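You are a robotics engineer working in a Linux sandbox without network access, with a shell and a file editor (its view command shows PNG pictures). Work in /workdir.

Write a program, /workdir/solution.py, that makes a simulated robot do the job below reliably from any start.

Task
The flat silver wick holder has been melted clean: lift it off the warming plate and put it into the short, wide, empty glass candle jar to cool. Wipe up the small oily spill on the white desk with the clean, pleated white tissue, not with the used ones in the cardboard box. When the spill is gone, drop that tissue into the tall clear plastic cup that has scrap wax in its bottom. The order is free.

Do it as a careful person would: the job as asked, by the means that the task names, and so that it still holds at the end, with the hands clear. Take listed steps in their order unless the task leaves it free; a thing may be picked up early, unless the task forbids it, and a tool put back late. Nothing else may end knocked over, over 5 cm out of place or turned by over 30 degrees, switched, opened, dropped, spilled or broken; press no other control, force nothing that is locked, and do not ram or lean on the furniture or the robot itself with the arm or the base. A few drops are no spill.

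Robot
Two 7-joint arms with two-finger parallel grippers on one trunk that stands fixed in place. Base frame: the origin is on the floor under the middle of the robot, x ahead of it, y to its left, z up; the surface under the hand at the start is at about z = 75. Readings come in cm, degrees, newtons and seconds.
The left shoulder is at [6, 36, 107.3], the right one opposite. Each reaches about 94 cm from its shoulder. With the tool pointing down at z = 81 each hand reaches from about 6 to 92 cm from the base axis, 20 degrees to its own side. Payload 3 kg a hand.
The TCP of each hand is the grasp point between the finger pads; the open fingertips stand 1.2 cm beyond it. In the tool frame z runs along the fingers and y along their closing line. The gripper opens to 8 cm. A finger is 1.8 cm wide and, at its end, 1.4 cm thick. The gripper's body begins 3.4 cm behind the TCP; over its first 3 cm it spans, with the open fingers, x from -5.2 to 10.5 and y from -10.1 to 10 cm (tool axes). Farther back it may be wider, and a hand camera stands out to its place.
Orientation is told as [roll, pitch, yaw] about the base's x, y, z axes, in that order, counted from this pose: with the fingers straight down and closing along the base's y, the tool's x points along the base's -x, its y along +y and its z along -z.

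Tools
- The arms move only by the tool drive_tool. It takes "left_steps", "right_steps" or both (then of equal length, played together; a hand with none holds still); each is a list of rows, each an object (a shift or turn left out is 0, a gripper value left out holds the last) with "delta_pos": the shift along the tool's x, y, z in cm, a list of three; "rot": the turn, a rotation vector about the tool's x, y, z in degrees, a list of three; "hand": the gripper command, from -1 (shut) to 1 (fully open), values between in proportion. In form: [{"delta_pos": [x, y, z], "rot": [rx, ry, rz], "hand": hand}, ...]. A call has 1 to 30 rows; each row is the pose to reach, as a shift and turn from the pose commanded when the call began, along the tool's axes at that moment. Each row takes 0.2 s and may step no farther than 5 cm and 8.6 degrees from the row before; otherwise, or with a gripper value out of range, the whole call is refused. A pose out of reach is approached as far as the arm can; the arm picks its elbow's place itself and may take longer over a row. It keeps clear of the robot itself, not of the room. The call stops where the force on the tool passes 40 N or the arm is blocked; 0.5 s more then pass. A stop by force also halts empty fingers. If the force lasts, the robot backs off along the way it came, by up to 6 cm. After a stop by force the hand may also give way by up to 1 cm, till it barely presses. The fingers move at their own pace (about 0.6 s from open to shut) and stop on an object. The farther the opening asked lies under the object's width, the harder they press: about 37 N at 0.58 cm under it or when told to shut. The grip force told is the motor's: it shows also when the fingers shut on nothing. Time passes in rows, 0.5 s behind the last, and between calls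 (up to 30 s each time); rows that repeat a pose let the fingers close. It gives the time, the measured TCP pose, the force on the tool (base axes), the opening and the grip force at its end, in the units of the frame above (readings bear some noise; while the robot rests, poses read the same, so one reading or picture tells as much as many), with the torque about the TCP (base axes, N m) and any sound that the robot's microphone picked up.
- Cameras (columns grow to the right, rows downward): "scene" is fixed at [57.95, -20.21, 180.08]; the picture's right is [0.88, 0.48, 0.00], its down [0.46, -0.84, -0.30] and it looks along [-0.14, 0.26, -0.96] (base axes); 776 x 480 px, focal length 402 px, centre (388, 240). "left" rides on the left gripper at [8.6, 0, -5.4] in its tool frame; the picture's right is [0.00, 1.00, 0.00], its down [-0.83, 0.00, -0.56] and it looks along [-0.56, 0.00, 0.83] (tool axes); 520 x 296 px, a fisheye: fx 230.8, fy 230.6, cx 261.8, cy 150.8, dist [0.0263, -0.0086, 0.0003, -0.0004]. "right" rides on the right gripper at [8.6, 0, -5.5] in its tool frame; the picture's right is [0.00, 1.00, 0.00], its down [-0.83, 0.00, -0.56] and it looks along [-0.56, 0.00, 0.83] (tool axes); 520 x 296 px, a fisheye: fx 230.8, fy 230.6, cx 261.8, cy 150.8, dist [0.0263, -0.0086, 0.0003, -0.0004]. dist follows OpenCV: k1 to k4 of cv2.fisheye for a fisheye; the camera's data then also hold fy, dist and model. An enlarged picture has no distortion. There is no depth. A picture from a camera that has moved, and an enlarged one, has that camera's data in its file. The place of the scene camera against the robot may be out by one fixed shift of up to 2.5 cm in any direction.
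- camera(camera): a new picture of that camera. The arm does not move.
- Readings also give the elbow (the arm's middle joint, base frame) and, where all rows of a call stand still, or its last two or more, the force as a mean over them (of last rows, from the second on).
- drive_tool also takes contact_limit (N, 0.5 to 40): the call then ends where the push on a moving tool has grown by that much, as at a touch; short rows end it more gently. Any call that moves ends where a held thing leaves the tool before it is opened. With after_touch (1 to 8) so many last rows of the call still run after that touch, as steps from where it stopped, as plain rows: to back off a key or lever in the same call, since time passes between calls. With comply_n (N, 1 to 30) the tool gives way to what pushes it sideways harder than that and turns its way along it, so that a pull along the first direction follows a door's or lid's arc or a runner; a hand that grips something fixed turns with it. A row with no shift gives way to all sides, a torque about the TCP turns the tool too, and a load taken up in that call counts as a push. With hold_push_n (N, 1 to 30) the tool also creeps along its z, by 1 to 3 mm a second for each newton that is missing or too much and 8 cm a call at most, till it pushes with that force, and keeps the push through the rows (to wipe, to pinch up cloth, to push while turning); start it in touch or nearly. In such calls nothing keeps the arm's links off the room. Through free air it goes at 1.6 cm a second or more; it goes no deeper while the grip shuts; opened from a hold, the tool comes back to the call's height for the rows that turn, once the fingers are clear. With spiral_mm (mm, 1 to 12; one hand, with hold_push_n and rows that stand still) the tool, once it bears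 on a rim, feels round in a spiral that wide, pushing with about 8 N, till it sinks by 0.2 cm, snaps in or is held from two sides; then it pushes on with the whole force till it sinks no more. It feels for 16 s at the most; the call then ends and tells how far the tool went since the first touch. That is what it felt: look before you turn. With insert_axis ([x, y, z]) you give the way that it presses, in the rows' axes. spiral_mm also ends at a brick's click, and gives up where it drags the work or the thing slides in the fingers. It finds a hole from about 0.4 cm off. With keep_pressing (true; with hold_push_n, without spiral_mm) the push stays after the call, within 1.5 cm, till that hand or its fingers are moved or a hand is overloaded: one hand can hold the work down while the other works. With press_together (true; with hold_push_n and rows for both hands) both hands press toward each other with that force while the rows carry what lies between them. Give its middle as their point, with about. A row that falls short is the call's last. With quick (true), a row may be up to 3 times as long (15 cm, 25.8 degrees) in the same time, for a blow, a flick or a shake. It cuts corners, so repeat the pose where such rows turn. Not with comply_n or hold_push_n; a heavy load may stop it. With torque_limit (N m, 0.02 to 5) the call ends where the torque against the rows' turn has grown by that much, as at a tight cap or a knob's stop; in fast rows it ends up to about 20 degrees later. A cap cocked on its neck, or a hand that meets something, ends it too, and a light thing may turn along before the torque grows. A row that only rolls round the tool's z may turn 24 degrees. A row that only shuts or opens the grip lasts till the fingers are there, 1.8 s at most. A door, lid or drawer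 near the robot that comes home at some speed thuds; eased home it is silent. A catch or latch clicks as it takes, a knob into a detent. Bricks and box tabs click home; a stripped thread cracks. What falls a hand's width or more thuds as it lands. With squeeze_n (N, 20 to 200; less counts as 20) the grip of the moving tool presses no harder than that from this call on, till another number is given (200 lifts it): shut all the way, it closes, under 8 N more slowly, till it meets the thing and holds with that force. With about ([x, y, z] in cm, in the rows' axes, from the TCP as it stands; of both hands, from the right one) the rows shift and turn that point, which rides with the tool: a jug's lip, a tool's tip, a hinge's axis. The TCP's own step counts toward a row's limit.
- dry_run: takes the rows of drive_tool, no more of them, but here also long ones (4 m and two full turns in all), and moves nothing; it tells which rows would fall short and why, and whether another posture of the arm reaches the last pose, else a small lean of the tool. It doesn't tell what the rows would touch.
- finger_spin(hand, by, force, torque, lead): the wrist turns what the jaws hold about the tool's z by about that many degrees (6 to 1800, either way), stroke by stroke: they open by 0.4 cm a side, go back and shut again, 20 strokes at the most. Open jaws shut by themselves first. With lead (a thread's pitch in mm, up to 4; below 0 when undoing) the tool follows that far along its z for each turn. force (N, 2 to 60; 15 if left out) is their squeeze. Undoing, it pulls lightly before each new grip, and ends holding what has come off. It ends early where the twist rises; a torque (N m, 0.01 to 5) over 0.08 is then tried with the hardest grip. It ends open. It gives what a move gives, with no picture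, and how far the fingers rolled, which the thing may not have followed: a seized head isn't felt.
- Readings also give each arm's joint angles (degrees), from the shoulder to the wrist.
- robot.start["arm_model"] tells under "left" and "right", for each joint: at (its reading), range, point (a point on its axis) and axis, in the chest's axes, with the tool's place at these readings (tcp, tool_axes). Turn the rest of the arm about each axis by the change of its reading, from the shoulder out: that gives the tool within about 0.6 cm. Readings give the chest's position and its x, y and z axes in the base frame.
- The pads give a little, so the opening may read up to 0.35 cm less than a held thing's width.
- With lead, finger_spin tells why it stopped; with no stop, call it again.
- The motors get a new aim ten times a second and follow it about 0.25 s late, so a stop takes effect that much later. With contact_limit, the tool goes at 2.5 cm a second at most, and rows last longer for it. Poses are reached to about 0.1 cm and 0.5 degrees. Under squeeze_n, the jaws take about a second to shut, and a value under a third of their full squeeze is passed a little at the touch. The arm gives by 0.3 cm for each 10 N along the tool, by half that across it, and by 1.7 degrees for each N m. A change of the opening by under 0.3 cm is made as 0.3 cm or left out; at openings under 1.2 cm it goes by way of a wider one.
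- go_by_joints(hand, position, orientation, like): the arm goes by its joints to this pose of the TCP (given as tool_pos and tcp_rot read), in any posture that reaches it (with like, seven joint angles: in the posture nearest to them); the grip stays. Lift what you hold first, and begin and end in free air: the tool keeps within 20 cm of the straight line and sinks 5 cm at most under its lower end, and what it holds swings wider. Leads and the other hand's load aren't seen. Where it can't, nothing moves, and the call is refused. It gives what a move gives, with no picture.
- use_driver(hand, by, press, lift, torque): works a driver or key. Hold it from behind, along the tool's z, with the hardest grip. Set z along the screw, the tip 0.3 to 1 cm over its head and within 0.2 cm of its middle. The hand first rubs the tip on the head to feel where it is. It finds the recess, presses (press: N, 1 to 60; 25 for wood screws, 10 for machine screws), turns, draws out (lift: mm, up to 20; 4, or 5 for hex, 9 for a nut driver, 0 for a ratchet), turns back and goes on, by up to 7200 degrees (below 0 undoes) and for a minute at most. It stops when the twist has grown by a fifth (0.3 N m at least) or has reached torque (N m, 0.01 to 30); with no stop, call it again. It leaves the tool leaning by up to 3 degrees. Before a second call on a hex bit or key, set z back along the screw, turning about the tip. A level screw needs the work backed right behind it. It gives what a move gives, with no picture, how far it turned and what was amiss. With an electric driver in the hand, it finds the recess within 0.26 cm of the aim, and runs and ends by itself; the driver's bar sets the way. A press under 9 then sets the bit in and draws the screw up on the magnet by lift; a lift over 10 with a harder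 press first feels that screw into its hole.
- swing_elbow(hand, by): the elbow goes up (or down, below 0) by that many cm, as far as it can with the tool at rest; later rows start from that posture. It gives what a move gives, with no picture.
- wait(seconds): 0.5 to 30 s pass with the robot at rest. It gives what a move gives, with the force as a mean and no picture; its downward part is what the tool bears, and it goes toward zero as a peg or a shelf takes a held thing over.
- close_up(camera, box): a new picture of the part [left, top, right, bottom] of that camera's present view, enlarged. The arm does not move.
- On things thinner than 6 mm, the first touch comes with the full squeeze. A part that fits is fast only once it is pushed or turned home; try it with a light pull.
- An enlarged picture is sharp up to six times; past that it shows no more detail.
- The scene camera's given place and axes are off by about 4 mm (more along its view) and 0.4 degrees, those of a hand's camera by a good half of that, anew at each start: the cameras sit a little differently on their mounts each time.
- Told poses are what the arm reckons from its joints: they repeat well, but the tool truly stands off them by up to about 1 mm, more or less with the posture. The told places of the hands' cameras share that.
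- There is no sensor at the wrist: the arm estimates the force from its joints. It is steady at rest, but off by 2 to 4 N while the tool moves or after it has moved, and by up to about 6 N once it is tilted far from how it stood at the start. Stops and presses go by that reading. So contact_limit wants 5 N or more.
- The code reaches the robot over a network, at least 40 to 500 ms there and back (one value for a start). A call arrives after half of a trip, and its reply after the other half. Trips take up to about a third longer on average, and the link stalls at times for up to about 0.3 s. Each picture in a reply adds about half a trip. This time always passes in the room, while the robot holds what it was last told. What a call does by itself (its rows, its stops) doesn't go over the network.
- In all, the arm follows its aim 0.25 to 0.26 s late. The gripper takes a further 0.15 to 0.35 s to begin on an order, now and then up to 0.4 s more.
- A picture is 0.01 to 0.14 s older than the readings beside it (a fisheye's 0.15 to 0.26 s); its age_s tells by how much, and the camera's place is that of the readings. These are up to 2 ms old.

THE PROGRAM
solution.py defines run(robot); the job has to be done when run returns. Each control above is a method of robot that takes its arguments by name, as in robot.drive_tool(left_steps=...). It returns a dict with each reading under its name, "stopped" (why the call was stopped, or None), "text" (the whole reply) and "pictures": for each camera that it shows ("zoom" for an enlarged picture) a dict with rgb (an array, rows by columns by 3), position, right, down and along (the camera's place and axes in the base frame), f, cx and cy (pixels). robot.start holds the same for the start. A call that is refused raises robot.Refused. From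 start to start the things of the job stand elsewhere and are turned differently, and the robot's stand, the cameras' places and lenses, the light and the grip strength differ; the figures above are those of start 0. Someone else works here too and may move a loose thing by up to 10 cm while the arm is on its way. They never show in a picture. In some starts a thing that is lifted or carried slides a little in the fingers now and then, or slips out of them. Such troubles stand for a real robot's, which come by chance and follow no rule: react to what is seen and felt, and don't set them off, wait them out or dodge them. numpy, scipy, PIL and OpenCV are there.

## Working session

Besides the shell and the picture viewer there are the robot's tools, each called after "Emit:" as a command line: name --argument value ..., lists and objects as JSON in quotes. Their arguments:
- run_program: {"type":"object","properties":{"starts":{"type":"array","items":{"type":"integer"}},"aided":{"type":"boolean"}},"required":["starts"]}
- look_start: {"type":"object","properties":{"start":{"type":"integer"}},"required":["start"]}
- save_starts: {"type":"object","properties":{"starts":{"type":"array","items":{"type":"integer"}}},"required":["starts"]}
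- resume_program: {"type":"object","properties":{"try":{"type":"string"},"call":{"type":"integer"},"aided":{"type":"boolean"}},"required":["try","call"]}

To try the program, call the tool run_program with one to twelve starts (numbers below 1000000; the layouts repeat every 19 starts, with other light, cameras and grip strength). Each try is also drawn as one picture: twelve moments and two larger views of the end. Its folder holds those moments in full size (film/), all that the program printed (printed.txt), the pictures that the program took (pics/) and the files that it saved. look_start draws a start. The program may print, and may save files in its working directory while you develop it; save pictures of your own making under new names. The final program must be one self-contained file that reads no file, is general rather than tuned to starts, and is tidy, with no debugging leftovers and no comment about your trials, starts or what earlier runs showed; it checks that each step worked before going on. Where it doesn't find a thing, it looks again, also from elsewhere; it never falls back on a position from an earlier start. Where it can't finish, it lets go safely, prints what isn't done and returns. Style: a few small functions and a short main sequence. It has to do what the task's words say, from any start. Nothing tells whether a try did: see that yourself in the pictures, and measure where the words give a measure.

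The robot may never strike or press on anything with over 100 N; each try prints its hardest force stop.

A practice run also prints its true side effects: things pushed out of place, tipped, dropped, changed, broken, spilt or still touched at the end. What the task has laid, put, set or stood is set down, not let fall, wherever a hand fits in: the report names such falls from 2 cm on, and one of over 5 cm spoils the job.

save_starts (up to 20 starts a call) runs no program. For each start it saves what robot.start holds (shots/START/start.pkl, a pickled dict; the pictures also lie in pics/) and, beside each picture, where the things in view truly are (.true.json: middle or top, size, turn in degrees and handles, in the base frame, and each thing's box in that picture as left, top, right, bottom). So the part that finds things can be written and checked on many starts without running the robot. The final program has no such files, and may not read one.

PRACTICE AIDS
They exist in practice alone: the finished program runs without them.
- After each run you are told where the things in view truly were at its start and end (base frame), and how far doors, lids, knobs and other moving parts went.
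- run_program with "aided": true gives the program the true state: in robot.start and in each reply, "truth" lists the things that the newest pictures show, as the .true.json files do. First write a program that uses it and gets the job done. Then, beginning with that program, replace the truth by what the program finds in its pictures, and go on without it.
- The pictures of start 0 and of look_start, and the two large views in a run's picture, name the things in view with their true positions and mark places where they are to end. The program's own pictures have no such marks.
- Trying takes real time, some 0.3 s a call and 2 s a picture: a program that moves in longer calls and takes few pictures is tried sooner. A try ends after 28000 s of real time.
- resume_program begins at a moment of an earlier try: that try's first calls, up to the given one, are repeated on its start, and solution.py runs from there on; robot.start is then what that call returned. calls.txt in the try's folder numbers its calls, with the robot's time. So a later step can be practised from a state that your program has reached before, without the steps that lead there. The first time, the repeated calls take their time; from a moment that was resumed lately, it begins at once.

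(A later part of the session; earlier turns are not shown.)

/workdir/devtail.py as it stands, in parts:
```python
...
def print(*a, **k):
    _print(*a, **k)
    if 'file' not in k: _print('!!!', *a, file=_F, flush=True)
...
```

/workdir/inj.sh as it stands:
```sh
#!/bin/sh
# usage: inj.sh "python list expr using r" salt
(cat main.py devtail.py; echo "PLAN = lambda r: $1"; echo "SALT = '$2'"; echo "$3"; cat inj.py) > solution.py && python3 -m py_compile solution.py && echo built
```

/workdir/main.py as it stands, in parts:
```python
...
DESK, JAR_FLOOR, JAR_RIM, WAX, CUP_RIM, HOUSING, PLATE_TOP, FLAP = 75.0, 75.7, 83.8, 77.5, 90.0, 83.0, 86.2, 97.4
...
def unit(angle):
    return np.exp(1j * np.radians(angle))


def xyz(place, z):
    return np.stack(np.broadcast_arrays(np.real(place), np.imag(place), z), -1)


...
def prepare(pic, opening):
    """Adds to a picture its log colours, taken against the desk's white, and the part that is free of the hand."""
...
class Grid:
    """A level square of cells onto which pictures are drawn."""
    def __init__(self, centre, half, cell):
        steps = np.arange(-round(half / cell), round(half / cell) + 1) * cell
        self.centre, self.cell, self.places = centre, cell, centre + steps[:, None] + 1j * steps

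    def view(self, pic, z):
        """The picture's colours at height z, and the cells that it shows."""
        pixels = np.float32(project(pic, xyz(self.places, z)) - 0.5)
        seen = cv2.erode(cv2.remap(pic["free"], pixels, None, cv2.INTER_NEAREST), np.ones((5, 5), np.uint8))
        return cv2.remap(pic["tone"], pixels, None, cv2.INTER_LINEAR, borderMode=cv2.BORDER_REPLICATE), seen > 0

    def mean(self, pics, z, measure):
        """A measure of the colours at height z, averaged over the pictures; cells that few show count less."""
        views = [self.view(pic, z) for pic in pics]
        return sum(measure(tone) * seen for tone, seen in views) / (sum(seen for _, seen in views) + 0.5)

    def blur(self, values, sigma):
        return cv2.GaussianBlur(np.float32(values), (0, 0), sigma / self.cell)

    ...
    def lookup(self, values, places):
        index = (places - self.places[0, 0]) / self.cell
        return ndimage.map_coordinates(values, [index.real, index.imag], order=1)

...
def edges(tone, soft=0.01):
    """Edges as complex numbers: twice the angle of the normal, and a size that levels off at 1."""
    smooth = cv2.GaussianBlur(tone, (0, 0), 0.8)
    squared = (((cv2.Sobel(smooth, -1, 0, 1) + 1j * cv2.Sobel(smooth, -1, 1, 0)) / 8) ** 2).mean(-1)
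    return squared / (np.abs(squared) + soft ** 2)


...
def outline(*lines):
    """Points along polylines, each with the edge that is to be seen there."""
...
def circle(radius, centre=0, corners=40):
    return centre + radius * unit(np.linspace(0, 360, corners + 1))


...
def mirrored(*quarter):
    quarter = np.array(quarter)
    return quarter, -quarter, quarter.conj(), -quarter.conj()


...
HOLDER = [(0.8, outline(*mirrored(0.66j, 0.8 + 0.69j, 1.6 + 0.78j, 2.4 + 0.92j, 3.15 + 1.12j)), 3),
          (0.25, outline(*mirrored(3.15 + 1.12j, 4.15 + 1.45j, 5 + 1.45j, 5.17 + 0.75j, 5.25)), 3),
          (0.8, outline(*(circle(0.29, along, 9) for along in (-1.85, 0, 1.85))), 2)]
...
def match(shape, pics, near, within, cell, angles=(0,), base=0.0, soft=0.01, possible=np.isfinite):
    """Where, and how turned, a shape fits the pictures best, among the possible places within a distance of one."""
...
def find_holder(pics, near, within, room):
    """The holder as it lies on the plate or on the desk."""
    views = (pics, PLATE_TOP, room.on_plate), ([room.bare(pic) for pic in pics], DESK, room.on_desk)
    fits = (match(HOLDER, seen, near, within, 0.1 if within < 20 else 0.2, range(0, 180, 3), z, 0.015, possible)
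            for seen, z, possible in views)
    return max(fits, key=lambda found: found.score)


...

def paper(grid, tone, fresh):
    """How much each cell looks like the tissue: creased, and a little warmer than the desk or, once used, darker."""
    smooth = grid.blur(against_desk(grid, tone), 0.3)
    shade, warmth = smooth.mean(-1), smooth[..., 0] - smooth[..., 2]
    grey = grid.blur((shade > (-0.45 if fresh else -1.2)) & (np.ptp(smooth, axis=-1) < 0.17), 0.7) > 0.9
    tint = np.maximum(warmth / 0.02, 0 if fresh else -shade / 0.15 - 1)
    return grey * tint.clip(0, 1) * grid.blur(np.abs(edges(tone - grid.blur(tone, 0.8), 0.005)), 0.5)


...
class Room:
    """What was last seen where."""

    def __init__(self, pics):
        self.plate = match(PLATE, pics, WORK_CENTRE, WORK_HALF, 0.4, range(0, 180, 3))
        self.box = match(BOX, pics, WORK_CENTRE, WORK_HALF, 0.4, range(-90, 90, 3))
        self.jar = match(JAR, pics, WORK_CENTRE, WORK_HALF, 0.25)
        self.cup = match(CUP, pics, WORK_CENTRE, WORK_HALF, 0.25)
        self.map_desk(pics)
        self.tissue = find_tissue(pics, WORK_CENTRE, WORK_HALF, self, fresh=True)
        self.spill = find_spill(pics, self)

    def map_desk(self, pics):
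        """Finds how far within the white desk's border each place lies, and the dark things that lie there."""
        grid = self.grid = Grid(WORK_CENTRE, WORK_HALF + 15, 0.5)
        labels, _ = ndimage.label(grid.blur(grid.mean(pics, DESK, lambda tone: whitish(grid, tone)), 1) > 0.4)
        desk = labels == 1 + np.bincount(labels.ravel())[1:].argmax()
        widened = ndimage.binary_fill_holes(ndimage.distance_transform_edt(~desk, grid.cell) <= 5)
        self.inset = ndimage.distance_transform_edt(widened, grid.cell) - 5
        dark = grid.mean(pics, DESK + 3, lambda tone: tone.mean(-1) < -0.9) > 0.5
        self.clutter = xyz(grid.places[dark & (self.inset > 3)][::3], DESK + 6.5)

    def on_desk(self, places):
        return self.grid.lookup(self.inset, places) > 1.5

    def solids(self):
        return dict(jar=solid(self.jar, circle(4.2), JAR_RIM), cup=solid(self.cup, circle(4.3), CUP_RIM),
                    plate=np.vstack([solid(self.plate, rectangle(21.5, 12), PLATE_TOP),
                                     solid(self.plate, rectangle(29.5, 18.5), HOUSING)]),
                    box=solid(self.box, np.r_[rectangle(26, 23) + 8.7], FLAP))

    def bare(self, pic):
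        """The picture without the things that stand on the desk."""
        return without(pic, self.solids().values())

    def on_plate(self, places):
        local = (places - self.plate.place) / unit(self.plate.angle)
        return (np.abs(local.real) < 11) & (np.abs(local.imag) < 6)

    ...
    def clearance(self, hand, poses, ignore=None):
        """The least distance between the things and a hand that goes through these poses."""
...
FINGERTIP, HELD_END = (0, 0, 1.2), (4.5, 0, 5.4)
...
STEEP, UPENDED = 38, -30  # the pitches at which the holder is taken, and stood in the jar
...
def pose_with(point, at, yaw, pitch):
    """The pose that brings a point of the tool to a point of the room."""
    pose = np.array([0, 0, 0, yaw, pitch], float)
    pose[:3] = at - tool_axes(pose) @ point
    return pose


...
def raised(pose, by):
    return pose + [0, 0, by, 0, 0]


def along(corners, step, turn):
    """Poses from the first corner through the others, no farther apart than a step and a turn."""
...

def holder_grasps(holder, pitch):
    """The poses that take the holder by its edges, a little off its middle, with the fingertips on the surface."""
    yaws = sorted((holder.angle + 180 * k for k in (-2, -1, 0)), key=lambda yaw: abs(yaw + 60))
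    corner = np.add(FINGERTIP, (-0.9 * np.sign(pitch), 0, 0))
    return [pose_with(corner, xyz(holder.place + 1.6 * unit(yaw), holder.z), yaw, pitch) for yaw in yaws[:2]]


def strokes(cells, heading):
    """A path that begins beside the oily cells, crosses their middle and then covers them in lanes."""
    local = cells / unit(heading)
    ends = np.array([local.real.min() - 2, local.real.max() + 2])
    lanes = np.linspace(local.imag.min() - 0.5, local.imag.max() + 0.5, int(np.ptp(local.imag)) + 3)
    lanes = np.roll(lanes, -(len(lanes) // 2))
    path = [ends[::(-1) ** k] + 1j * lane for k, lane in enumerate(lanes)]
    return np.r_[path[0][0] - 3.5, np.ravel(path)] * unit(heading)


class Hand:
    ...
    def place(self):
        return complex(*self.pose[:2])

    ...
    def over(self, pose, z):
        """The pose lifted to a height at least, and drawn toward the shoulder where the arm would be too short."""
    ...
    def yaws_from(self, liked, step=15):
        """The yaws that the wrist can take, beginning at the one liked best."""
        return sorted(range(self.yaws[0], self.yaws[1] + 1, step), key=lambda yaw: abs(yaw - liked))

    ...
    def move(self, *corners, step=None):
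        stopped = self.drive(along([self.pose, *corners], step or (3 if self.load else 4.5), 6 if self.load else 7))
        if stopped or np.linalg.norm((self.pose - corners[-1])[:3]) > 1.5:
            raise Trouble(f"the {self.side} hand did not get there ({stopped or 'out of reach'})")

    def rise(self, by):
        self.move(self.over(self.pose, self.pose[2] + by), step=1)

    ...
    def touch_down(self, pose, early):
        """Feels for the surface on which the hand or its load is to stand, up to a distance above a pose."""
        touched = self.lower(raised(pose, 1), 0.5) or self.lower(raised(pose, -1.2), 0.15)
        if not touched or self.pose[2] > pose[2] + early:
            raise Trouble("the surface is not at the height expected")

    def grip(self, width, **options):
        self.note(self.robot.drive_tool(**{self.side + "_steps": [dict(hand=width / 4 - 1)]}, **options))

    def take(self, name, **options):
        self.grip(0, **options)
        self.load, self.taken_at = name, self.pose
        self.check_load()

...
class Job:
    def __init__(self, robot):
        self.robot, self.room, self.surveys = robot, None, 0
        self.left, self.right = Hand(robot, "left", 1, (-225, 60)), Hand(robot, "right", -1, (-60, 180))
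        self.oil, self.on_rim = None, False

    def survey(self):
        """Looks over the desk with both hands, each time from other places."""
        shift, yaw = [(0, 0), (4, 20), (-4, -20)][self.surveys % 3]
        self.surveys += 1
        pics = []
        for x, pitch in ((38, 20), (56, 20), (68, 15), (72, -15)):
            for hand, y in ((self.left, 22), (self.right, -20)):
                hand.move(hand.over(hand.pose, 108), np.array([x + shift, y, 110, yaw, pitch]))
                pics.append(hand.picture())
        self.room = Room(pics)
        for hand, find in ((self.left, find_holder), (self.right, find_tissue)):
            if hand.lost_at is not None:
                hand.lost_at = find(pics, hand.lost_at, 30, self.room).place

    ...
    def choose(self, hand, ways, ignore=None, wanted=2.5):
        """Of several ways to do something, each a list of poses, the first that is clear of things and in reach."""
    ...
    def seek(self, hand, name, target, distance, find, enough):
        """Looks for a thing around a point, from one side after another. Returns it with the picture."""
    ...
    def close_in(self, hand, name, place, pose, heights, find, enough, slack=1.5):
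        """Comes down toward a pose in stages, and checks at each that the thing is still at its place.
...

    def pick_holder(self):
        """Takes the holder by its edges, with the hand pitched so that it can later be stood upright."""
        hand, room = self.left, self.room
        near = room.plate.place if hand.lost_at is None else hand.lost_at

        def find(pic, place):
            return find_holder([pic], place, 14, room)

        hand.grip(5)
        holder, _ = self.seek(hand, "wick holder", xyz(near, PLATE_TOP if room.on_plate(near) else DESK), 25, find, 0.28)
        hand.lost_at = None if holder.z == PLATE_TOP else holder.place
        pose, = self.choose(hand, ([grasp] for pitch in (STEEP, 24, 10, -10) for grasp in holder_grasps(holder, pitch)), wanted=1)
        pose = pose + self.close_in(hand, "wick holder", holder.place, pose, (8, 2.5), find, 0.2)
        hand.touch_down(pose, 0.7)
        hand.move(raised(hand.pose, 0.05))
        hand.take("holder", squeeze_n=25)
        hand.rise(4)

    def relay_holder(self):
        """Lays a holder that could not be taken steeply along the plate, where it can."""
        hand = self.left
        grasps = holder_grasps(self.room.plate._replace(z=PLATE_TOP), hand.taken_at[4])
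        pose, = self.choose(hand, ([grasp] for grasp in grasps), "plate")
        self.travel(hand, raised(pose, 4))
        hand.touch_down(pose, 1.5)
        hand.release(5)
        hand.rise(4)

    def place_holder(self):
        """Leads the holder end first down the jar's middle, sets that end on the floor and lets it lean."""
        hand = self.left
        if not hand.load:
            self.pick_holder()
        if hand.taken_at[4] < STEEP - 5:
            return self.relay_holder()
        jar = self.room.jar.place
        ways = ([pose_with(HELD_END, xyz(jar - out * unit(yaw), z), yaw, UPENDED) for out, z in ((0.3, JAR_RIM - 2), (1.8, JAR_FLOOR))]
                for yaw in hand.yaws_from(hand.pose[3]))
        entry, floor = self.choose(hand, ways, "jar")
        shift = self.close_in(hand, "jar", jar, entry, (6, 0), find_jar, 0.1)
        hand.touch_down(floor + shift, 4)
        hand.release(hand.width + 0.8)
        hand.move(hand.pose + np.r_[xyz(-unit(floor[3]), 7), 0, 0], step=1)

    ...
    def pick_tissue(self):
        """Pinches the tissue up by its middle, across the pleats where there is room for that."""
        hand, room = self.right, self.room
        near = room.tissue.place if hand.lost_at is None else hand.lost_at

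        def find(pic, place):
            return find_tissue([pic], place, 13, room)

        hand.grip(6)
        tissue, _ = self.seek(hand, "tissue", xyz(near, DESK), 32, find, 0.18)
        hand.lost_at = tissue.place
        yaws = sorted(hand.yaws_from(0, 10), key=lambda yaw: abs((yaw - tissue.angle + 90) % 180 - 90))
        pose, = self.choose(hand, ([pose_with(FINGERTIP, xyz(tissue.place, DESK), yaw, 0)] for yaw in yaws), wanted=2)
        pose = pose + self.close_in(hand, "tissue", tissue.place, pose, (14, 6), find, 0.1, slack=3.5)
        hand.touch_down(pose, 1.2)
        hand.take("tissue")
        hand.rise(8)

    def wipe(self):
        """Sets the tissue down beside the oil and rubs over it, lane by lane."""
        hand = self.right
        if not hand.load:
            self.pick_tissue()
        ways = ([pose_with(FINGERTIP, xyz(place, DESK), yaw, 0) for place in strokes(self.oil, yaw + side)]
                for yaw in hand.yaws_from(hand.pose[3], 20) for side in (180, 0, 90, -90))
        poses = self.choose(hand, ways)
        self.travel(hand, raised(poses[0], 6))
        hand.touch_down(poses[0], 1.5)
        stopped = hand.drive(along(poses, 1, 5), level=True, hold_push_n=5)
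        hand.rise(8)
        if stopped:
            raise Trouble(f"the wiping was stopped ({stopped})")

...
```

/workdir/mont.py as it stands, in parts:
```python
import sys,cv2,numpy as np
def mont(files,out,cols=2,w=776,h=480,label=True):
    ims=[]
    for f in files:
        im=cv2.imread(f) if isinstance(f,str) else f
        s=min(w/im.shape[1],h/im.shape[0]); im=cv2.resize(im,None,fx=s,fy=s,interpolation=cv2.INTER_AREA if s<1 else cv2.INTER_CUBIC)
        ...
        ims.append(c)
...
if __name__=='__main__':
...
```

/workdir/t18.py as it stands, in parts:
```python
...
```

View /workdir/viz/m.png

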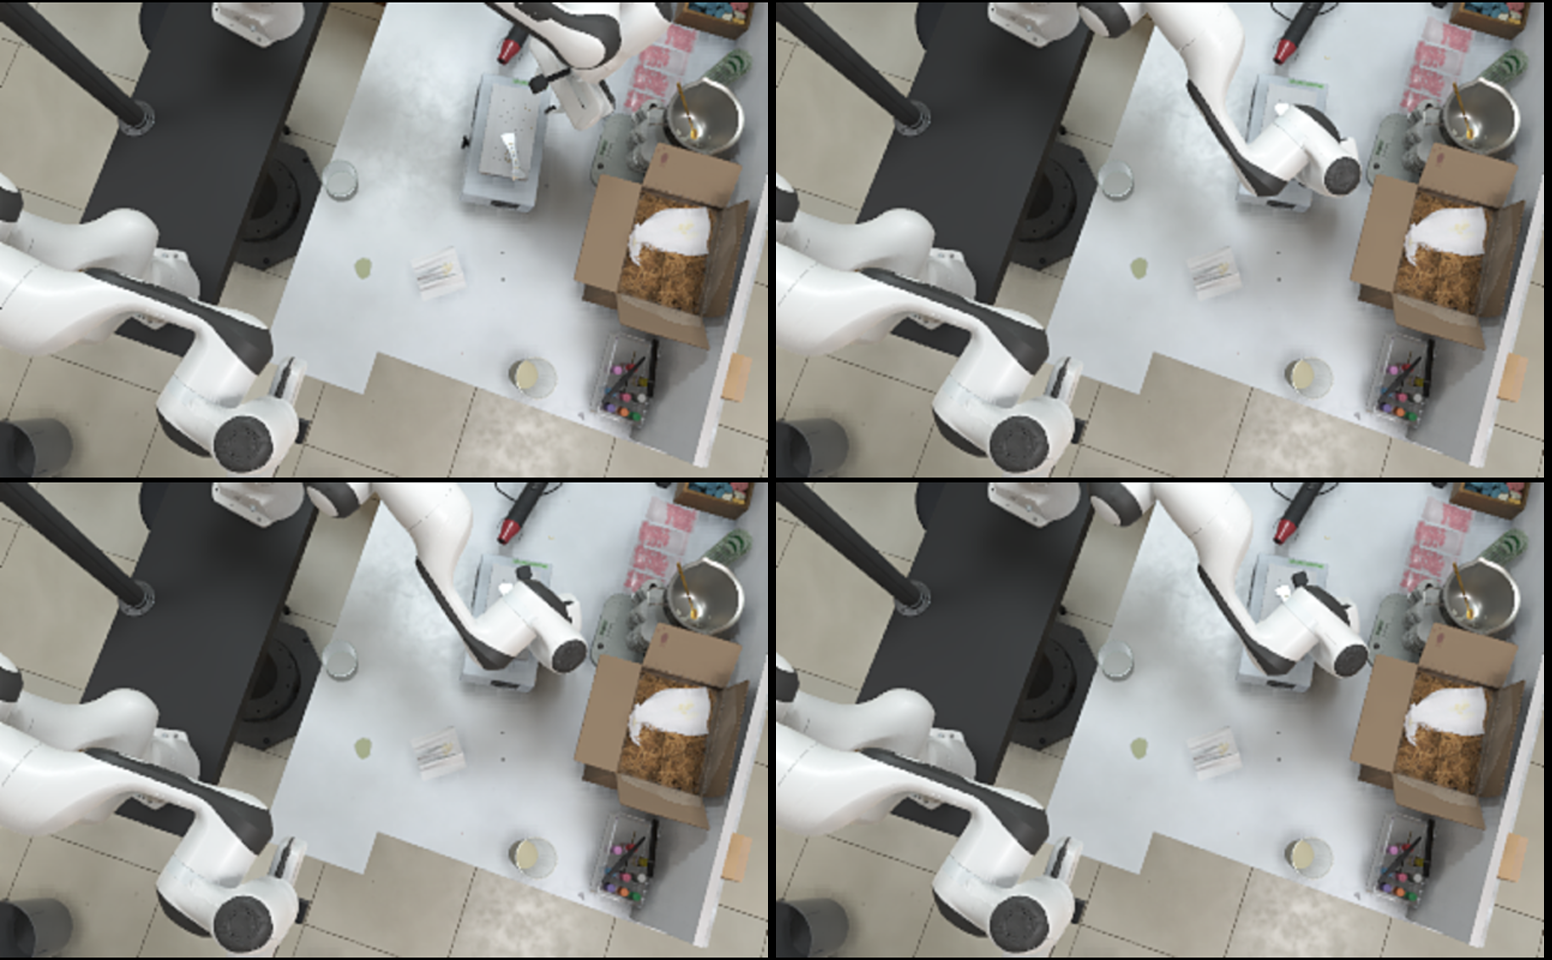

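```bash
cd /workdir && cp main.py main_v2.py && python3 - <<'EOF'
s=open('main.py').read()
def rep(a,b):
    global s
    assert s.count(a)==1,(s.count(a),a)
    s=s.replace(a,b)
a=s.index('def holder_grasps'); b=s.index('def strokes')
s=s[:a]+'''def touching(place, z, yaw, pitch):
    """The pose in which the lowest part of the fingertips stands on a place."""
    return pose_with(np.add(FINGERTIP, (-0.9 * np.sign(pitch), 0, 0)), xyz(place, z), yaw, pitch)


def holder_grasps(holder):
    """The poses that take the holder by its edges, a little off its middle, with the fingertips on the surface."""
    yaws = sorted((holder.angle + 180 * k for k in (-2, -1, 0)), key=lambda yaw: abs(yaw + 60))
    return [touching(holder.place + 1.6 * unit(yaw), holder.z, yaw, STEEP) for yaw in yaws[:2]]


'''+s[b:]
a=s.index('    def pick_holder'); b=s.index('    def place_holder')
s=s[:a]+'''    def pick_holder(self):
        """Takes the holder by its edges, with the hand pitched so that it can later be stood upright."""
        hand, room = self.left, self.room
        if hand.lost_at is None:
            hand.lost_at = room.plate.place

        def find(pic, place):
            return find_holder([pic], place, 14, room)

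        hand.grip(5)
        target = xyz(hand.lost_at, PLATE_TOP if room.on_plate(hand.lost_at) else DESK)
        holder, _ = self.seek(hand, "wick holder", target, 25, find, 0.28)
        hand.lost_at = holder.place
        try:
            pose, = self.choose(hand, ([grasp] for grasp in holder_grasps(holder)), wanted=1)
        except Trouble:
            self.slide_holder(holder, find)
            raise
        pose = pose + self.close_in(hand, "wick holder", holder.place, pose, (8, 2.5), find, 0.2)
        hand.touch_down(pose, 0.7)
        hand.move(raised(hand.pose, 0.05))
        hand.take("holder", squeeze_n=25)
        hand.rise(4)

    def slide_holder(self, holder, find):
        """Draws a holder that lies too near to something into the open, under the shut fingertips."""
        hand, room = self.left, self.room
        surface = room.on_plate if holder.z == PLATE_TOP else room.on_desk
        goals = [holder.place + far * unit(heading) for far in (4, 7, 10, 13) for heading in range(0, 360, 30)]
        goals = [goal for goal in goals if surface(goal + np.array([-5, 5]) * unit(holder.angle)).all()
                 and abs(goal - room.spill.place) > 9 and abs(goal - room.tissue.place) > 12
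                 and room.clearance(hand, holder_grasps(holder._replace(place=goal))[:1]) > 2.5]
        ways = ([touching(place, holder.z + 0.8, yaw, pitch) for place in (holder.place, goal)]
                for goal in goals[:6] for pitch in (0, STEEP) for yaw in hand.yaws_from(hand.pose[3], 20))
        start, end = self.choose(hand, ways, wanted=1)
        shift = self.close_in(hand, "wick holder", holder.place, start, (8,), find, 0.2)
        hand.grip(0)
        hand.touch_down(start + shift, 0.7)
        hand.move(raised(hand.pose, -0.15), raised(hand.pose + end - start, -0.15), step=0.5)
        hand.lost_at = hand.place()
        hand.rise(4)

'''+s[b:]
rep('''        if hand.taken_at[4] < STEEP - 5:
            return self.relay_holder()
''','')
rep('''        pose, = self.choose(hand, ([pose_with(FINGERTIP, xyz(tissue.place, DESK), yaw, 0)] for yaw in yaws), wanted=2)
''','''        ways = ([touching(tissue.place, DESK, yaw, pitch)] for pitch in (0, 20, -15, 35) for yaw in yaws)
        pose, = self.choose(hand, ways, wanted=2)
''')
rep("[pose_with(FINGERTIP, xyz(place, DESK), yaw, 0) for place in strokes","[touching(place, DESK, yaw, 0) for place in strokes")
open('main.py','w').write(s)
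EOF
cat > t23.py <<'EOF'
import pickle,numpy as np,cv2,time
from multiprocessing import Pool
from main import *
cv2.setNumThreads(1)
class R: start={s+k:v for s in ('left','right') for k,v in (('_tcp_rot',[0,0,0]),('_tool_pos',[50,20,110]),('_grip_width',8))}
def one(d):
    room=d['room']; pics=[prepare(*x) for x in d['raw']]; t=time.time()
    h=find_holder(pics,room.plate.place,30,room); T=d['T']['waxy wick holder']; hand=Job(R).left
    return f"{d['f']} s{h.score:.2f} z{h.z} err {abs(h.place-complex(*T['centre'][:2])):.1f} {time.time()-t:.0f}s gaps "+str([(int(g[3]),round(room.clearance(hand,along([hand.over(g,g[2]+15),g],3,10)),1)) for g in holder_grasps(h)])
if __name__=='__main__':
    with Pool(2) as p: print('\n'.join(p.map(one,pickle.load(open('surveys.pkl','rb')))))
EOF
time python3 t23.py; grep -n "FORCED" runs/022_start{3,9,41}/log.txt | cut -c1-120
```

```text
015_start39 s0.41 z86.2 err 0.3 5s gaps [(-90, np.float64(1.8)), (90, np.float64(1.7))]
013_start40 s0.37 z86.2 err 0.1 5s gaps [(-81, np.float64(1.7)), (99, np.float64(2.6))]
013_start41 s0.30 z75.0 err 20.7 5s gaps [(-96, np.float64(0.0)), (84, np.float64(0.0))]
015_start43 s0.34 z86.2 err 0.5 5s gaps [(-114, np.float64(1.7)), (66, np.float64(1.7))]
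016_start44 s0.32 z75.0 err 25.6 5s gaps [(-93, np.float64(0.0)), (87, np.float64(0.0))]
021_start12 s0.35 z86.2 err 0.1 5s gaps [(9, np.float64(2.6)), (-171, np.float64(2.3))]
016_start14 s0.41 z86.2 err 0.0 5s gaps [(12, np.float64(2.3)), (-168, np.float64(2.6))]
021_start11 s0.54 z86.2 err 0.1 5s gaps [(-60, np.float64(1.1)), (-240, np.float64(1.7))]
017_start16 s0.45 z86.2 err 0.2 5s gaps [(-150, np.float64(2.1)), (30, np.float64(1.3))]
017_start3 s0.36 z86.2 err 0.4 5s gaps [(3, np.float64(1.9)), (-177, np.float64(2.6))]
017_start7 s0.30 z86.2 err 0.4 5s gaps [(27, np.float64(0.5)), (-153, np.float64(1.7))]
017_start9 s0.43 z86.2 err 0.3 5s gaps [(-129, np.float64(1.7)), (51, np.float64(1.7))]
021_start1003 s0.29 z75.0 err 29.9 5s gaps [(-93, np.float64(0.0)), (87, np.float64(0.0))]
021_start1008 s0.44 z86.2 err 0.4 5s gaps [(-90, np.float64(1.8)), (90, np.float64(1.7))]
021_start1013 s0.33 z86.2 err 0.5 5s gaps [(-15, np.float64(1.7)), (-195, np.float64(1.7))]
021_start1019 s0.45 z86.2 err 0.3 5s gaps [(9, np.float64(2.6)), (-171, np.float64(2.3))]
021_start1026 s0.48 z86.2 err 0.4 5s gaps [(-87, np.float64(2.6)), (93, np.float64(1.7))]
021_start1030 s0.48 z86.2 err 0.1 5s gaps [(-93, np.float64(1.7)), (87, np.float64(1.7))]
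runs/022_start3/log.txt:52:48 74s achieve/place_holder/close_in/travel left 17  [53.41, 20.71, 99.1] [ 0 16  4] w 0.0 4.
runs/022_start3/log.txt:191:144 240s achieve/tissue_in_cup/seek/look/travel right 12  [59.29, -20.84, 99.75] [ 0 12  0] 
runs/022_start9/log.txt:55:51 76s achieve/place_holder/close_in/travel left 20  [58.56, 26.52, 98.97] [   0    6 -112] w
runs/022_start9/log.txt:171:133 207s achieve/tissue_in_cup/seek/look/travel right 14  [56.49, -11.77, 99.78] [  0  12 12
runs/022_start41/log.txt:52:48 78s achieve/place_holder/close_in/travel left 17  [51.48, 18.94, 98.92] [ 0 10  2] w 0.06
runs/022_start41/log.txt:207:155 274s achieve/tissue_in_cup/seek/look/travel right 12  [59.36, -21.25, 99.66] [ 0 12  0]
real	0m44.438s
user	1m26.247s
sys	0m0.462s
```

```bash
cd /workdir && cat > t24.py <<'EOF'
import pickle,numpy as np,cv2,time
from multiprocessing import Pool
from main import *
from mont import mont
cv2.setNumThreads(1)
def one(d):
    room=d['room']; pics=[room.bare(prepare(*x)) for x in d['raw']]
    h=match(HOLDER,pics,room.plate.place,35,.2,range(0,180,3),DESK,.015,room.on_desk)
    g=Grid(h.place,15,.1); V=[g.view(p,DESK) for p in pics]
    col=sum(t*s[...,None] for t,s in V)/(sum(s for _,s in V)[...,None]+.01)
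    im=np.uint8(np.clip(np.exp(col)*200,0,255))[::-1,::-1,::-1].copy(); cv2.circle(im,(150,150),55,(0,0,255),1)
    cv2.putText(im,f"{d['f'][9:]} {h.score:.2f} {h.place-room.plate.place:.0f}",(3,14),0,.5,(0,0,255),1)
    return h.score,im
if __name__=='__main__':
    with Pool(2) as p: R=p.map(one,pickle.load(open('surveys.pkl','rb')))
    R.sort(key=lambda r:-r[0]); print([round(float(r[0]),2) for r in R]); mont([r[1] for r in R[:10]],'viz/m.png',5,300,300)
EOF
time python3 t24.py
```

```text
[0.36, 0.35, 0.35, 0.35, 0.33, 0.32, 0.32, 0.32, 0.32, 0.32, 0.32, 0.31, 0.31, 0.31, 0.3, 0.3, 0.29, 0.28]
real	0m22.484s
user	0m43.473s
sys	0m0.351s
```

View /workdir/viz/m.png

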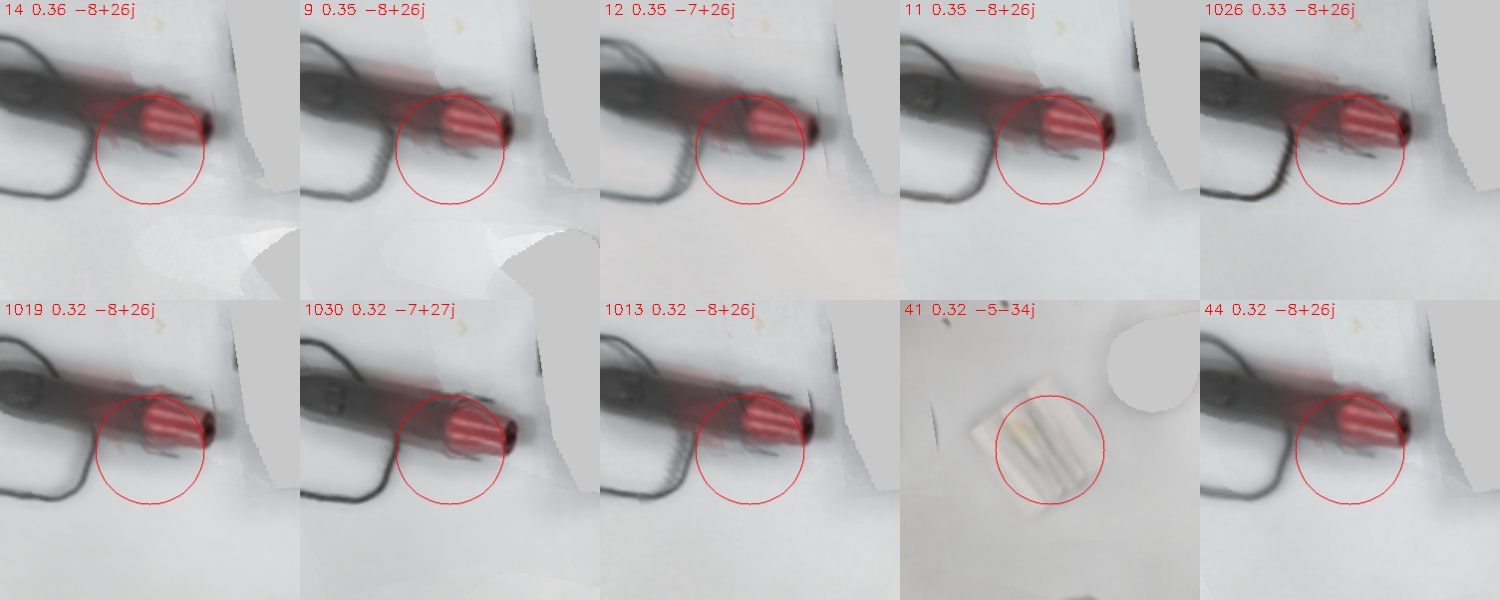

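```bash
cd /workdir && cat > t25.py <<'EOF'
import pickle,numpy as np,cv2,time,glob,main
from multiprocessing import Pool
from main import *
cv2.setNumThreads(1)
def shape(w,off):
    return HOLDER+[(0.0,outline(*mirrored(off*1j,3+off*1j)),-w)] if w else HOLDER
VAR=[(0,0),(2,2.3),(3,2.3),(3,1.9)]
def m(v,*a): 
    f=match(shape(*v),*a); return f._replace(score=f.score*(8-v[0])/8)
def one(d):
    room=d['room']; raw=[prepare(*x) for x in d['raw']]; pics=[room.bare(p) for p in raw]; o=d['f'][9:]; T=complex(*d['T']['waxy wick holder']['centre'][:2])
    for v in VAR:
        h=m(v,pics,room.plate.place,35,.2,range(0,180,6),DESK,.015,room.on_desk)
        t=m(v,raw,room.plate.place,12,.2,range(0,180,3),PLATE_TOP,.015,room.on_plate)
        o+=f" | {t.score:.2f}/{abs(t.place-T):.1f} ph {h.score:.2f} {h.place-room.plate.place:.0f}"
    return o
if __name__=='__main__':
    with Pool(2) as p: print('\n'.join(p.map(one,pickle.load(open('surveys.pkl','rb')))))
EOF
time python3 t25.py
```

```text
39 | 0.41/0.3 ph 0.32 -6-34j | 0.38/0.3 ph 0.26 -11+33j | 0.36/0.3 ph 0.26 -11+33j | 0.31/0.3 ph 0.27 -9+32j
40 | 0.37/0.1 ph 0.28 1-18j | 0.34/0.1 ph 0.29 -10+32j | 0.32/0.1 ph 0.31 -10+32j | 0.26/0.1 ph 0.26 -10+32j
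41 | 0.25/0.2 ph 0.32 -5-34j | 0.20/0.3 ph 0.26 0-17j | 0.21/2.0 ph 0.26 0-17j | 0.19/1.8 ph 0.21 -9+32j
43 | 0.34/0.5 ph 0.30 21+9j | 0.29/0.5 ph 0.27 -10+32j | 0.27/0.5 ph 0.28 -9+32j | 0.24/0.5 ph 0.28 -10+32j
44 | 0.31/0.1 ph 0.32 -7+26j | 0.28/0.1 ph 0.24 -10+32j | 0.26/0.1 ph 0.25 -8+32j | 0.24/0.1 ph 0.20 24+19j
12 | 0.35/0.1 ph 0.35 -7+26j | 0.30/0.1 ph 0.30 -7+26j | 0.28/0.1 ph 0.29 -10+32j | 0.29/0.1 ph 0.28 -10+32j
14 | 0.41/0.0 ph 0.36 -8+26j | 0.33/0.0 ph 0.28 -10+32j | 0.30/0.0 ph 0.28 -9+31j | 0.33/0.0 ph 0.24 -9+32j
11 | 0.54/0.1 ph 0.35 -8+26j | 0.50/0.1 ph 0.28 -10+32j | 0.47/0.1 ph 0.28 -10+32j | 0.41/0.1 ph 0.25 -10+32j
16 | 0.45/0.2 ph 0.31 -8+26j | 0.41/0.2 ph 0.26 21+3j | 0.39/0.2 ph 0.27 -11+32j | 0.30/0.2 ph 0.22 23+19j
3 | 0.36/0.4 ph 0.31 -7+26j | 0.31/0.4 ph 0.27 -11+32j | 0.28/0.4 ph 0.27 -9+32j | 0.26/0.4 ph 0.28 -9+32j
7 | 0.30/0.4 ph 0.30 -7+26j | 0.26/0.4 ph 0.24 -10+32j | 0.24/0.4 ph 0.26 -10+32j | 0.20/0.4 ph 0.23 24-3j
9 | 0.43/0.3 ph 0.35 -8+26j | 0.39/0.3 ph 0.28 -10+32j | 0.37/0.3 ph 0.27 -10+32j | 0.31/0.3 ph 0.26 -10+32j
1003 | 0.28/0.1 ph 0.29 -7+26j | 0.22/0.1 ph 0.27 -9+32j | 0.19/0.1 ph 0.28 -9+32j | 0.18/9.4 ph 0.27 -9+32j
1008 | 0.44/0.4 ph 0.30 -8+26j | 0.41/0.4 ph 0.26 -10+32j | 0.39/0.4 ph 0.26 -9+31j | 0.34/0.4 ph 0.24 -9+31j
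1013 | 0.33/0.5 ph 0.32 -8+26j | 0.30/0.5 ph 0.28 -10+32j | 0.29/0.3 ph 0.28 -10+32j | 0.30/0.5 ph 0.28 -10+32j
1019 | 0.45/0.3 ph 0.32 -8+26j | 0.38/0.3 ph 0.27 -10+32j | 0.35/0.3 ph 0.27 -9+31j | 0.34/0.3 ph 0.27 -10+32j
1026 | 0.48/0.4 ph 0.32 -7+26j | 0.43/0.4 ph 0.24 22+3j | 0.41/0.4 ph 0.24 -10+32j | 0.43/0.4 ph 0.22 24+20j
1030 | 0.48/0.1 ph 0.32 -7+27j | 0.45/0.1 ph 0.26 -10+32j | 0.43/0.1 ph 0.27 -10+33j | 0.39/0.1 ph 0.23 24+21j
real	1m21.434s
user	2m39.612s
sys	0m0.857s
```

```bash
cd /workdir && cat > t26.py <<'EOF'
import pickle,numpy as np,cv2,time,glob,main
from multiprocessing import Pool
from main import *
from mont import mont
cv2.setNumThreads(1)
def one(d):
    room=d['room']; raw=[prepare(*x) for x in d['raw']]; pics=[room.bare(p) for p in raw]; o=d['f'][9:]; g=room.grid
    busy=g.blur(g.mean(pics,DESK,lambda t:np.abs(edges(t-g.blur(t,1),.02))),2)
    im=cv2.applyColorMap(np.uint8(np.clip(busy*600,0,255)),cv2.COLORMAP_INFERNO)
    for th in (.1,.15,.2):
        h=match(HOLDER,pics,room.plate.place,35,.2,range(0,180,6),DESK,.015,lambda p:room.on_desk(p)&(g.lookup(busy,p)<th))
        o+=f" | ph {h.score:.2f} {h.place-room.plate.place:.0f}"
    im[(busy<.15)&room.on_desk(g.places),1]=120
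    return o,im[::-1,::-1]
if __name__=='__main__':
    with Pool(2) as p: R=p.map(one,pickle.load(open('surveys.pkl','rb')))
    print('\n'.join(r[0] for r in R)); mont([r[1] for r in R],'viz/m.png',6,253,253)
EOF
time python3 t26.py
```

```text
39 | ph 0.25 0-17j | ph 0.25 0-17j | ph 0.25 0-17j
40 | ph 0.17 13-13j | ph 0.28 1-18j | ph 0.28 1-18j
41 | ph 0.26 0-17j | ph 0.26 0-17j | ph 0.26 0-17j
43 | ph 0.27 0-18j | ph 0.27 0-18j | ph 0.27 0-18j
44 | ph 0.23 0-17j | ph 0.23 0-17j | ph 0.23 0-17j
12 | ph 0.21 0-17j | ph 0.21 0-17j | ph 0.22 -7-30j
14 | ph 0.25 0-17j | ph 0.25 0-17j | ph 0.25 0-17j
11 | ph 0.23 0-17j | ph 0.23 0-17j | ph 0.23 0-17j
16 | ph 0.25 0-17j | ph 0.25 0-17j | ph 0.25 0-17j
3 | ph 0.24 0-17j | ph 0.24 0-17j | ph 0.24 0-17j
7 | ph 0.24 -1-17j | ph 0.24 -1-17j | ph 0.24 -1-17j
9 | ph 0.23 0-17j | ph 0.23 0-17j | ph 0.23 0-17j
1003 | ph 0.25 0-17j | ph 0.25 0-17j | ph 0.25 0-17j
1008 | ph 0.25 0-18j | ph 0.25 0-18j | ph 0.25 0-18j
1013 | ph 0.22 0-17j | ph 0.22 0-17j | ph 0.22 -7-30j
1019 | ph 0.24 1-17j | ph 0.24 1-17j | ph 0.24 1-17j
1026 | ph 0.22 0-17j | ph 0.22 0-17j | ph 0.22 -7-30j
1030 | ph 0.25 0-17j | ph 0.25 0-17j | ph 0.25 0-17j
real	0m36.114s
user	1m10.709s
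sys	0m0.712s
```

View /workdir/viz/m.png

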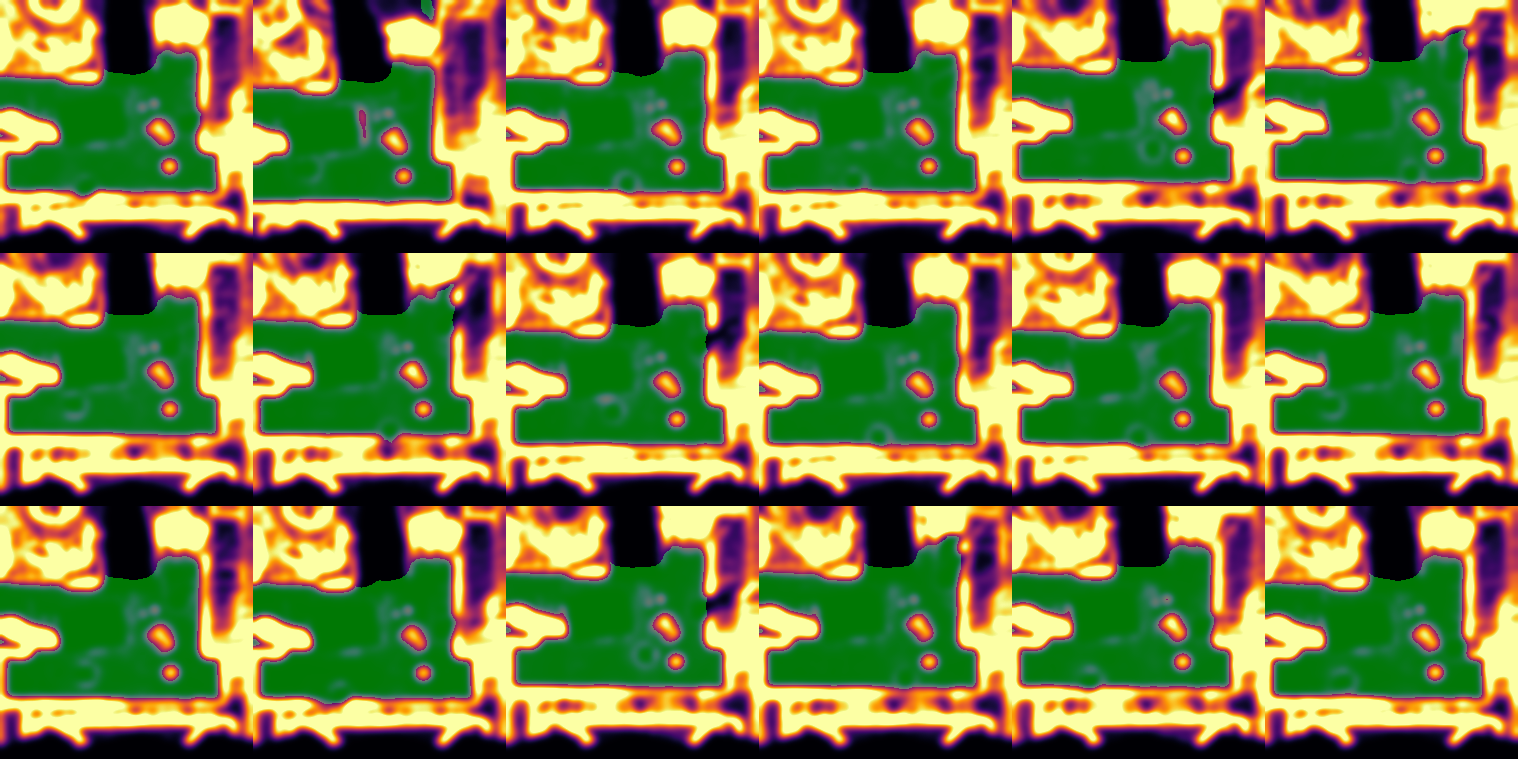

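```bash
cd /workdir && python3 - <<'EOF'
s=open('main.py').read()
def rep(a,b):
    global s
    assert s.count(a)==1,(s.count(a),a)
    s=s.replace(a,b)
rep("([room.bare(pic) for pic in pics], DESK, room.on_desk)","([room.bare(pic) for pic in pics], DESK, room.was_free)")
rep('''"""The holder as it lies on the plate or on the desk."""''','''"""The holder as it lies on the plate, or on a part of the desk that was free at first."""''')
rep('''    def __init__(self, pics):
        self.plate''','''    def __init__(self, pics, first):
        self.first = first or self
        self.plate''')
rep('''        """Finds how far within the white desk's border each place lies, and the dark things that lie there."""''',
'''        """Finds how far within the white desk's border each place lies, and what lies there."""''')
rep('''        self.clutter = xyz(grid.places[dark & (self.inset > 3)][::3], DESK + 6.5)
''','''        self.clutter = xyz(grid.places[dark & (self.inset > 3)][::3], DESK + 6.5)
        self.busy = grid.blur(grid.mean(map(self.bare, pics), DESK, lambda tone: texture(grid, tone, 0.02)), 2)
''')
rep('''    def solids(self):''','''    def was_free(self, places):
        return self.on_desk(places) & (self.grid.lookup(self.first.busy, places) < 0.17)

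    def solids(self):''')
rep('''def paper(grid''','''def texture(grid, tone, soft):
    """The strength of the fine edges, without the slopes of shadows."""
    return np.abs(edges(tone - grid.blur(tone, 0.8), soft))


def paper(grid''')
rep("grid.blur(np.abs(edges(tone - grid.blur(tone, 0.8), 0.005)), 0.5)","grid.blur(texture(grid, tone, 0.005), 0.5)")
rep("self.robot, self.room, self.surveys = robot, None, 0","self.robot, self.room, self.first_room, self.surveys = robot, None, None, 0")
rep('''        self.room = Room(pics)
''','''        self.room = Room(pics, self.first_room)
        self.first_room = self.room.first
''')
open('main.py','w').write(s)
EOF
sed -i 's/Room(pics)/Room(pics,None)/' ev.py t18.py
./inj.sh "[('place_holder/close_in/travel', r.uniform(.3,.6)), ('tissue_in_cup/seek/look/travel', .5)]" 5 "ATTEMPTS = 7"
```

```text
built
```

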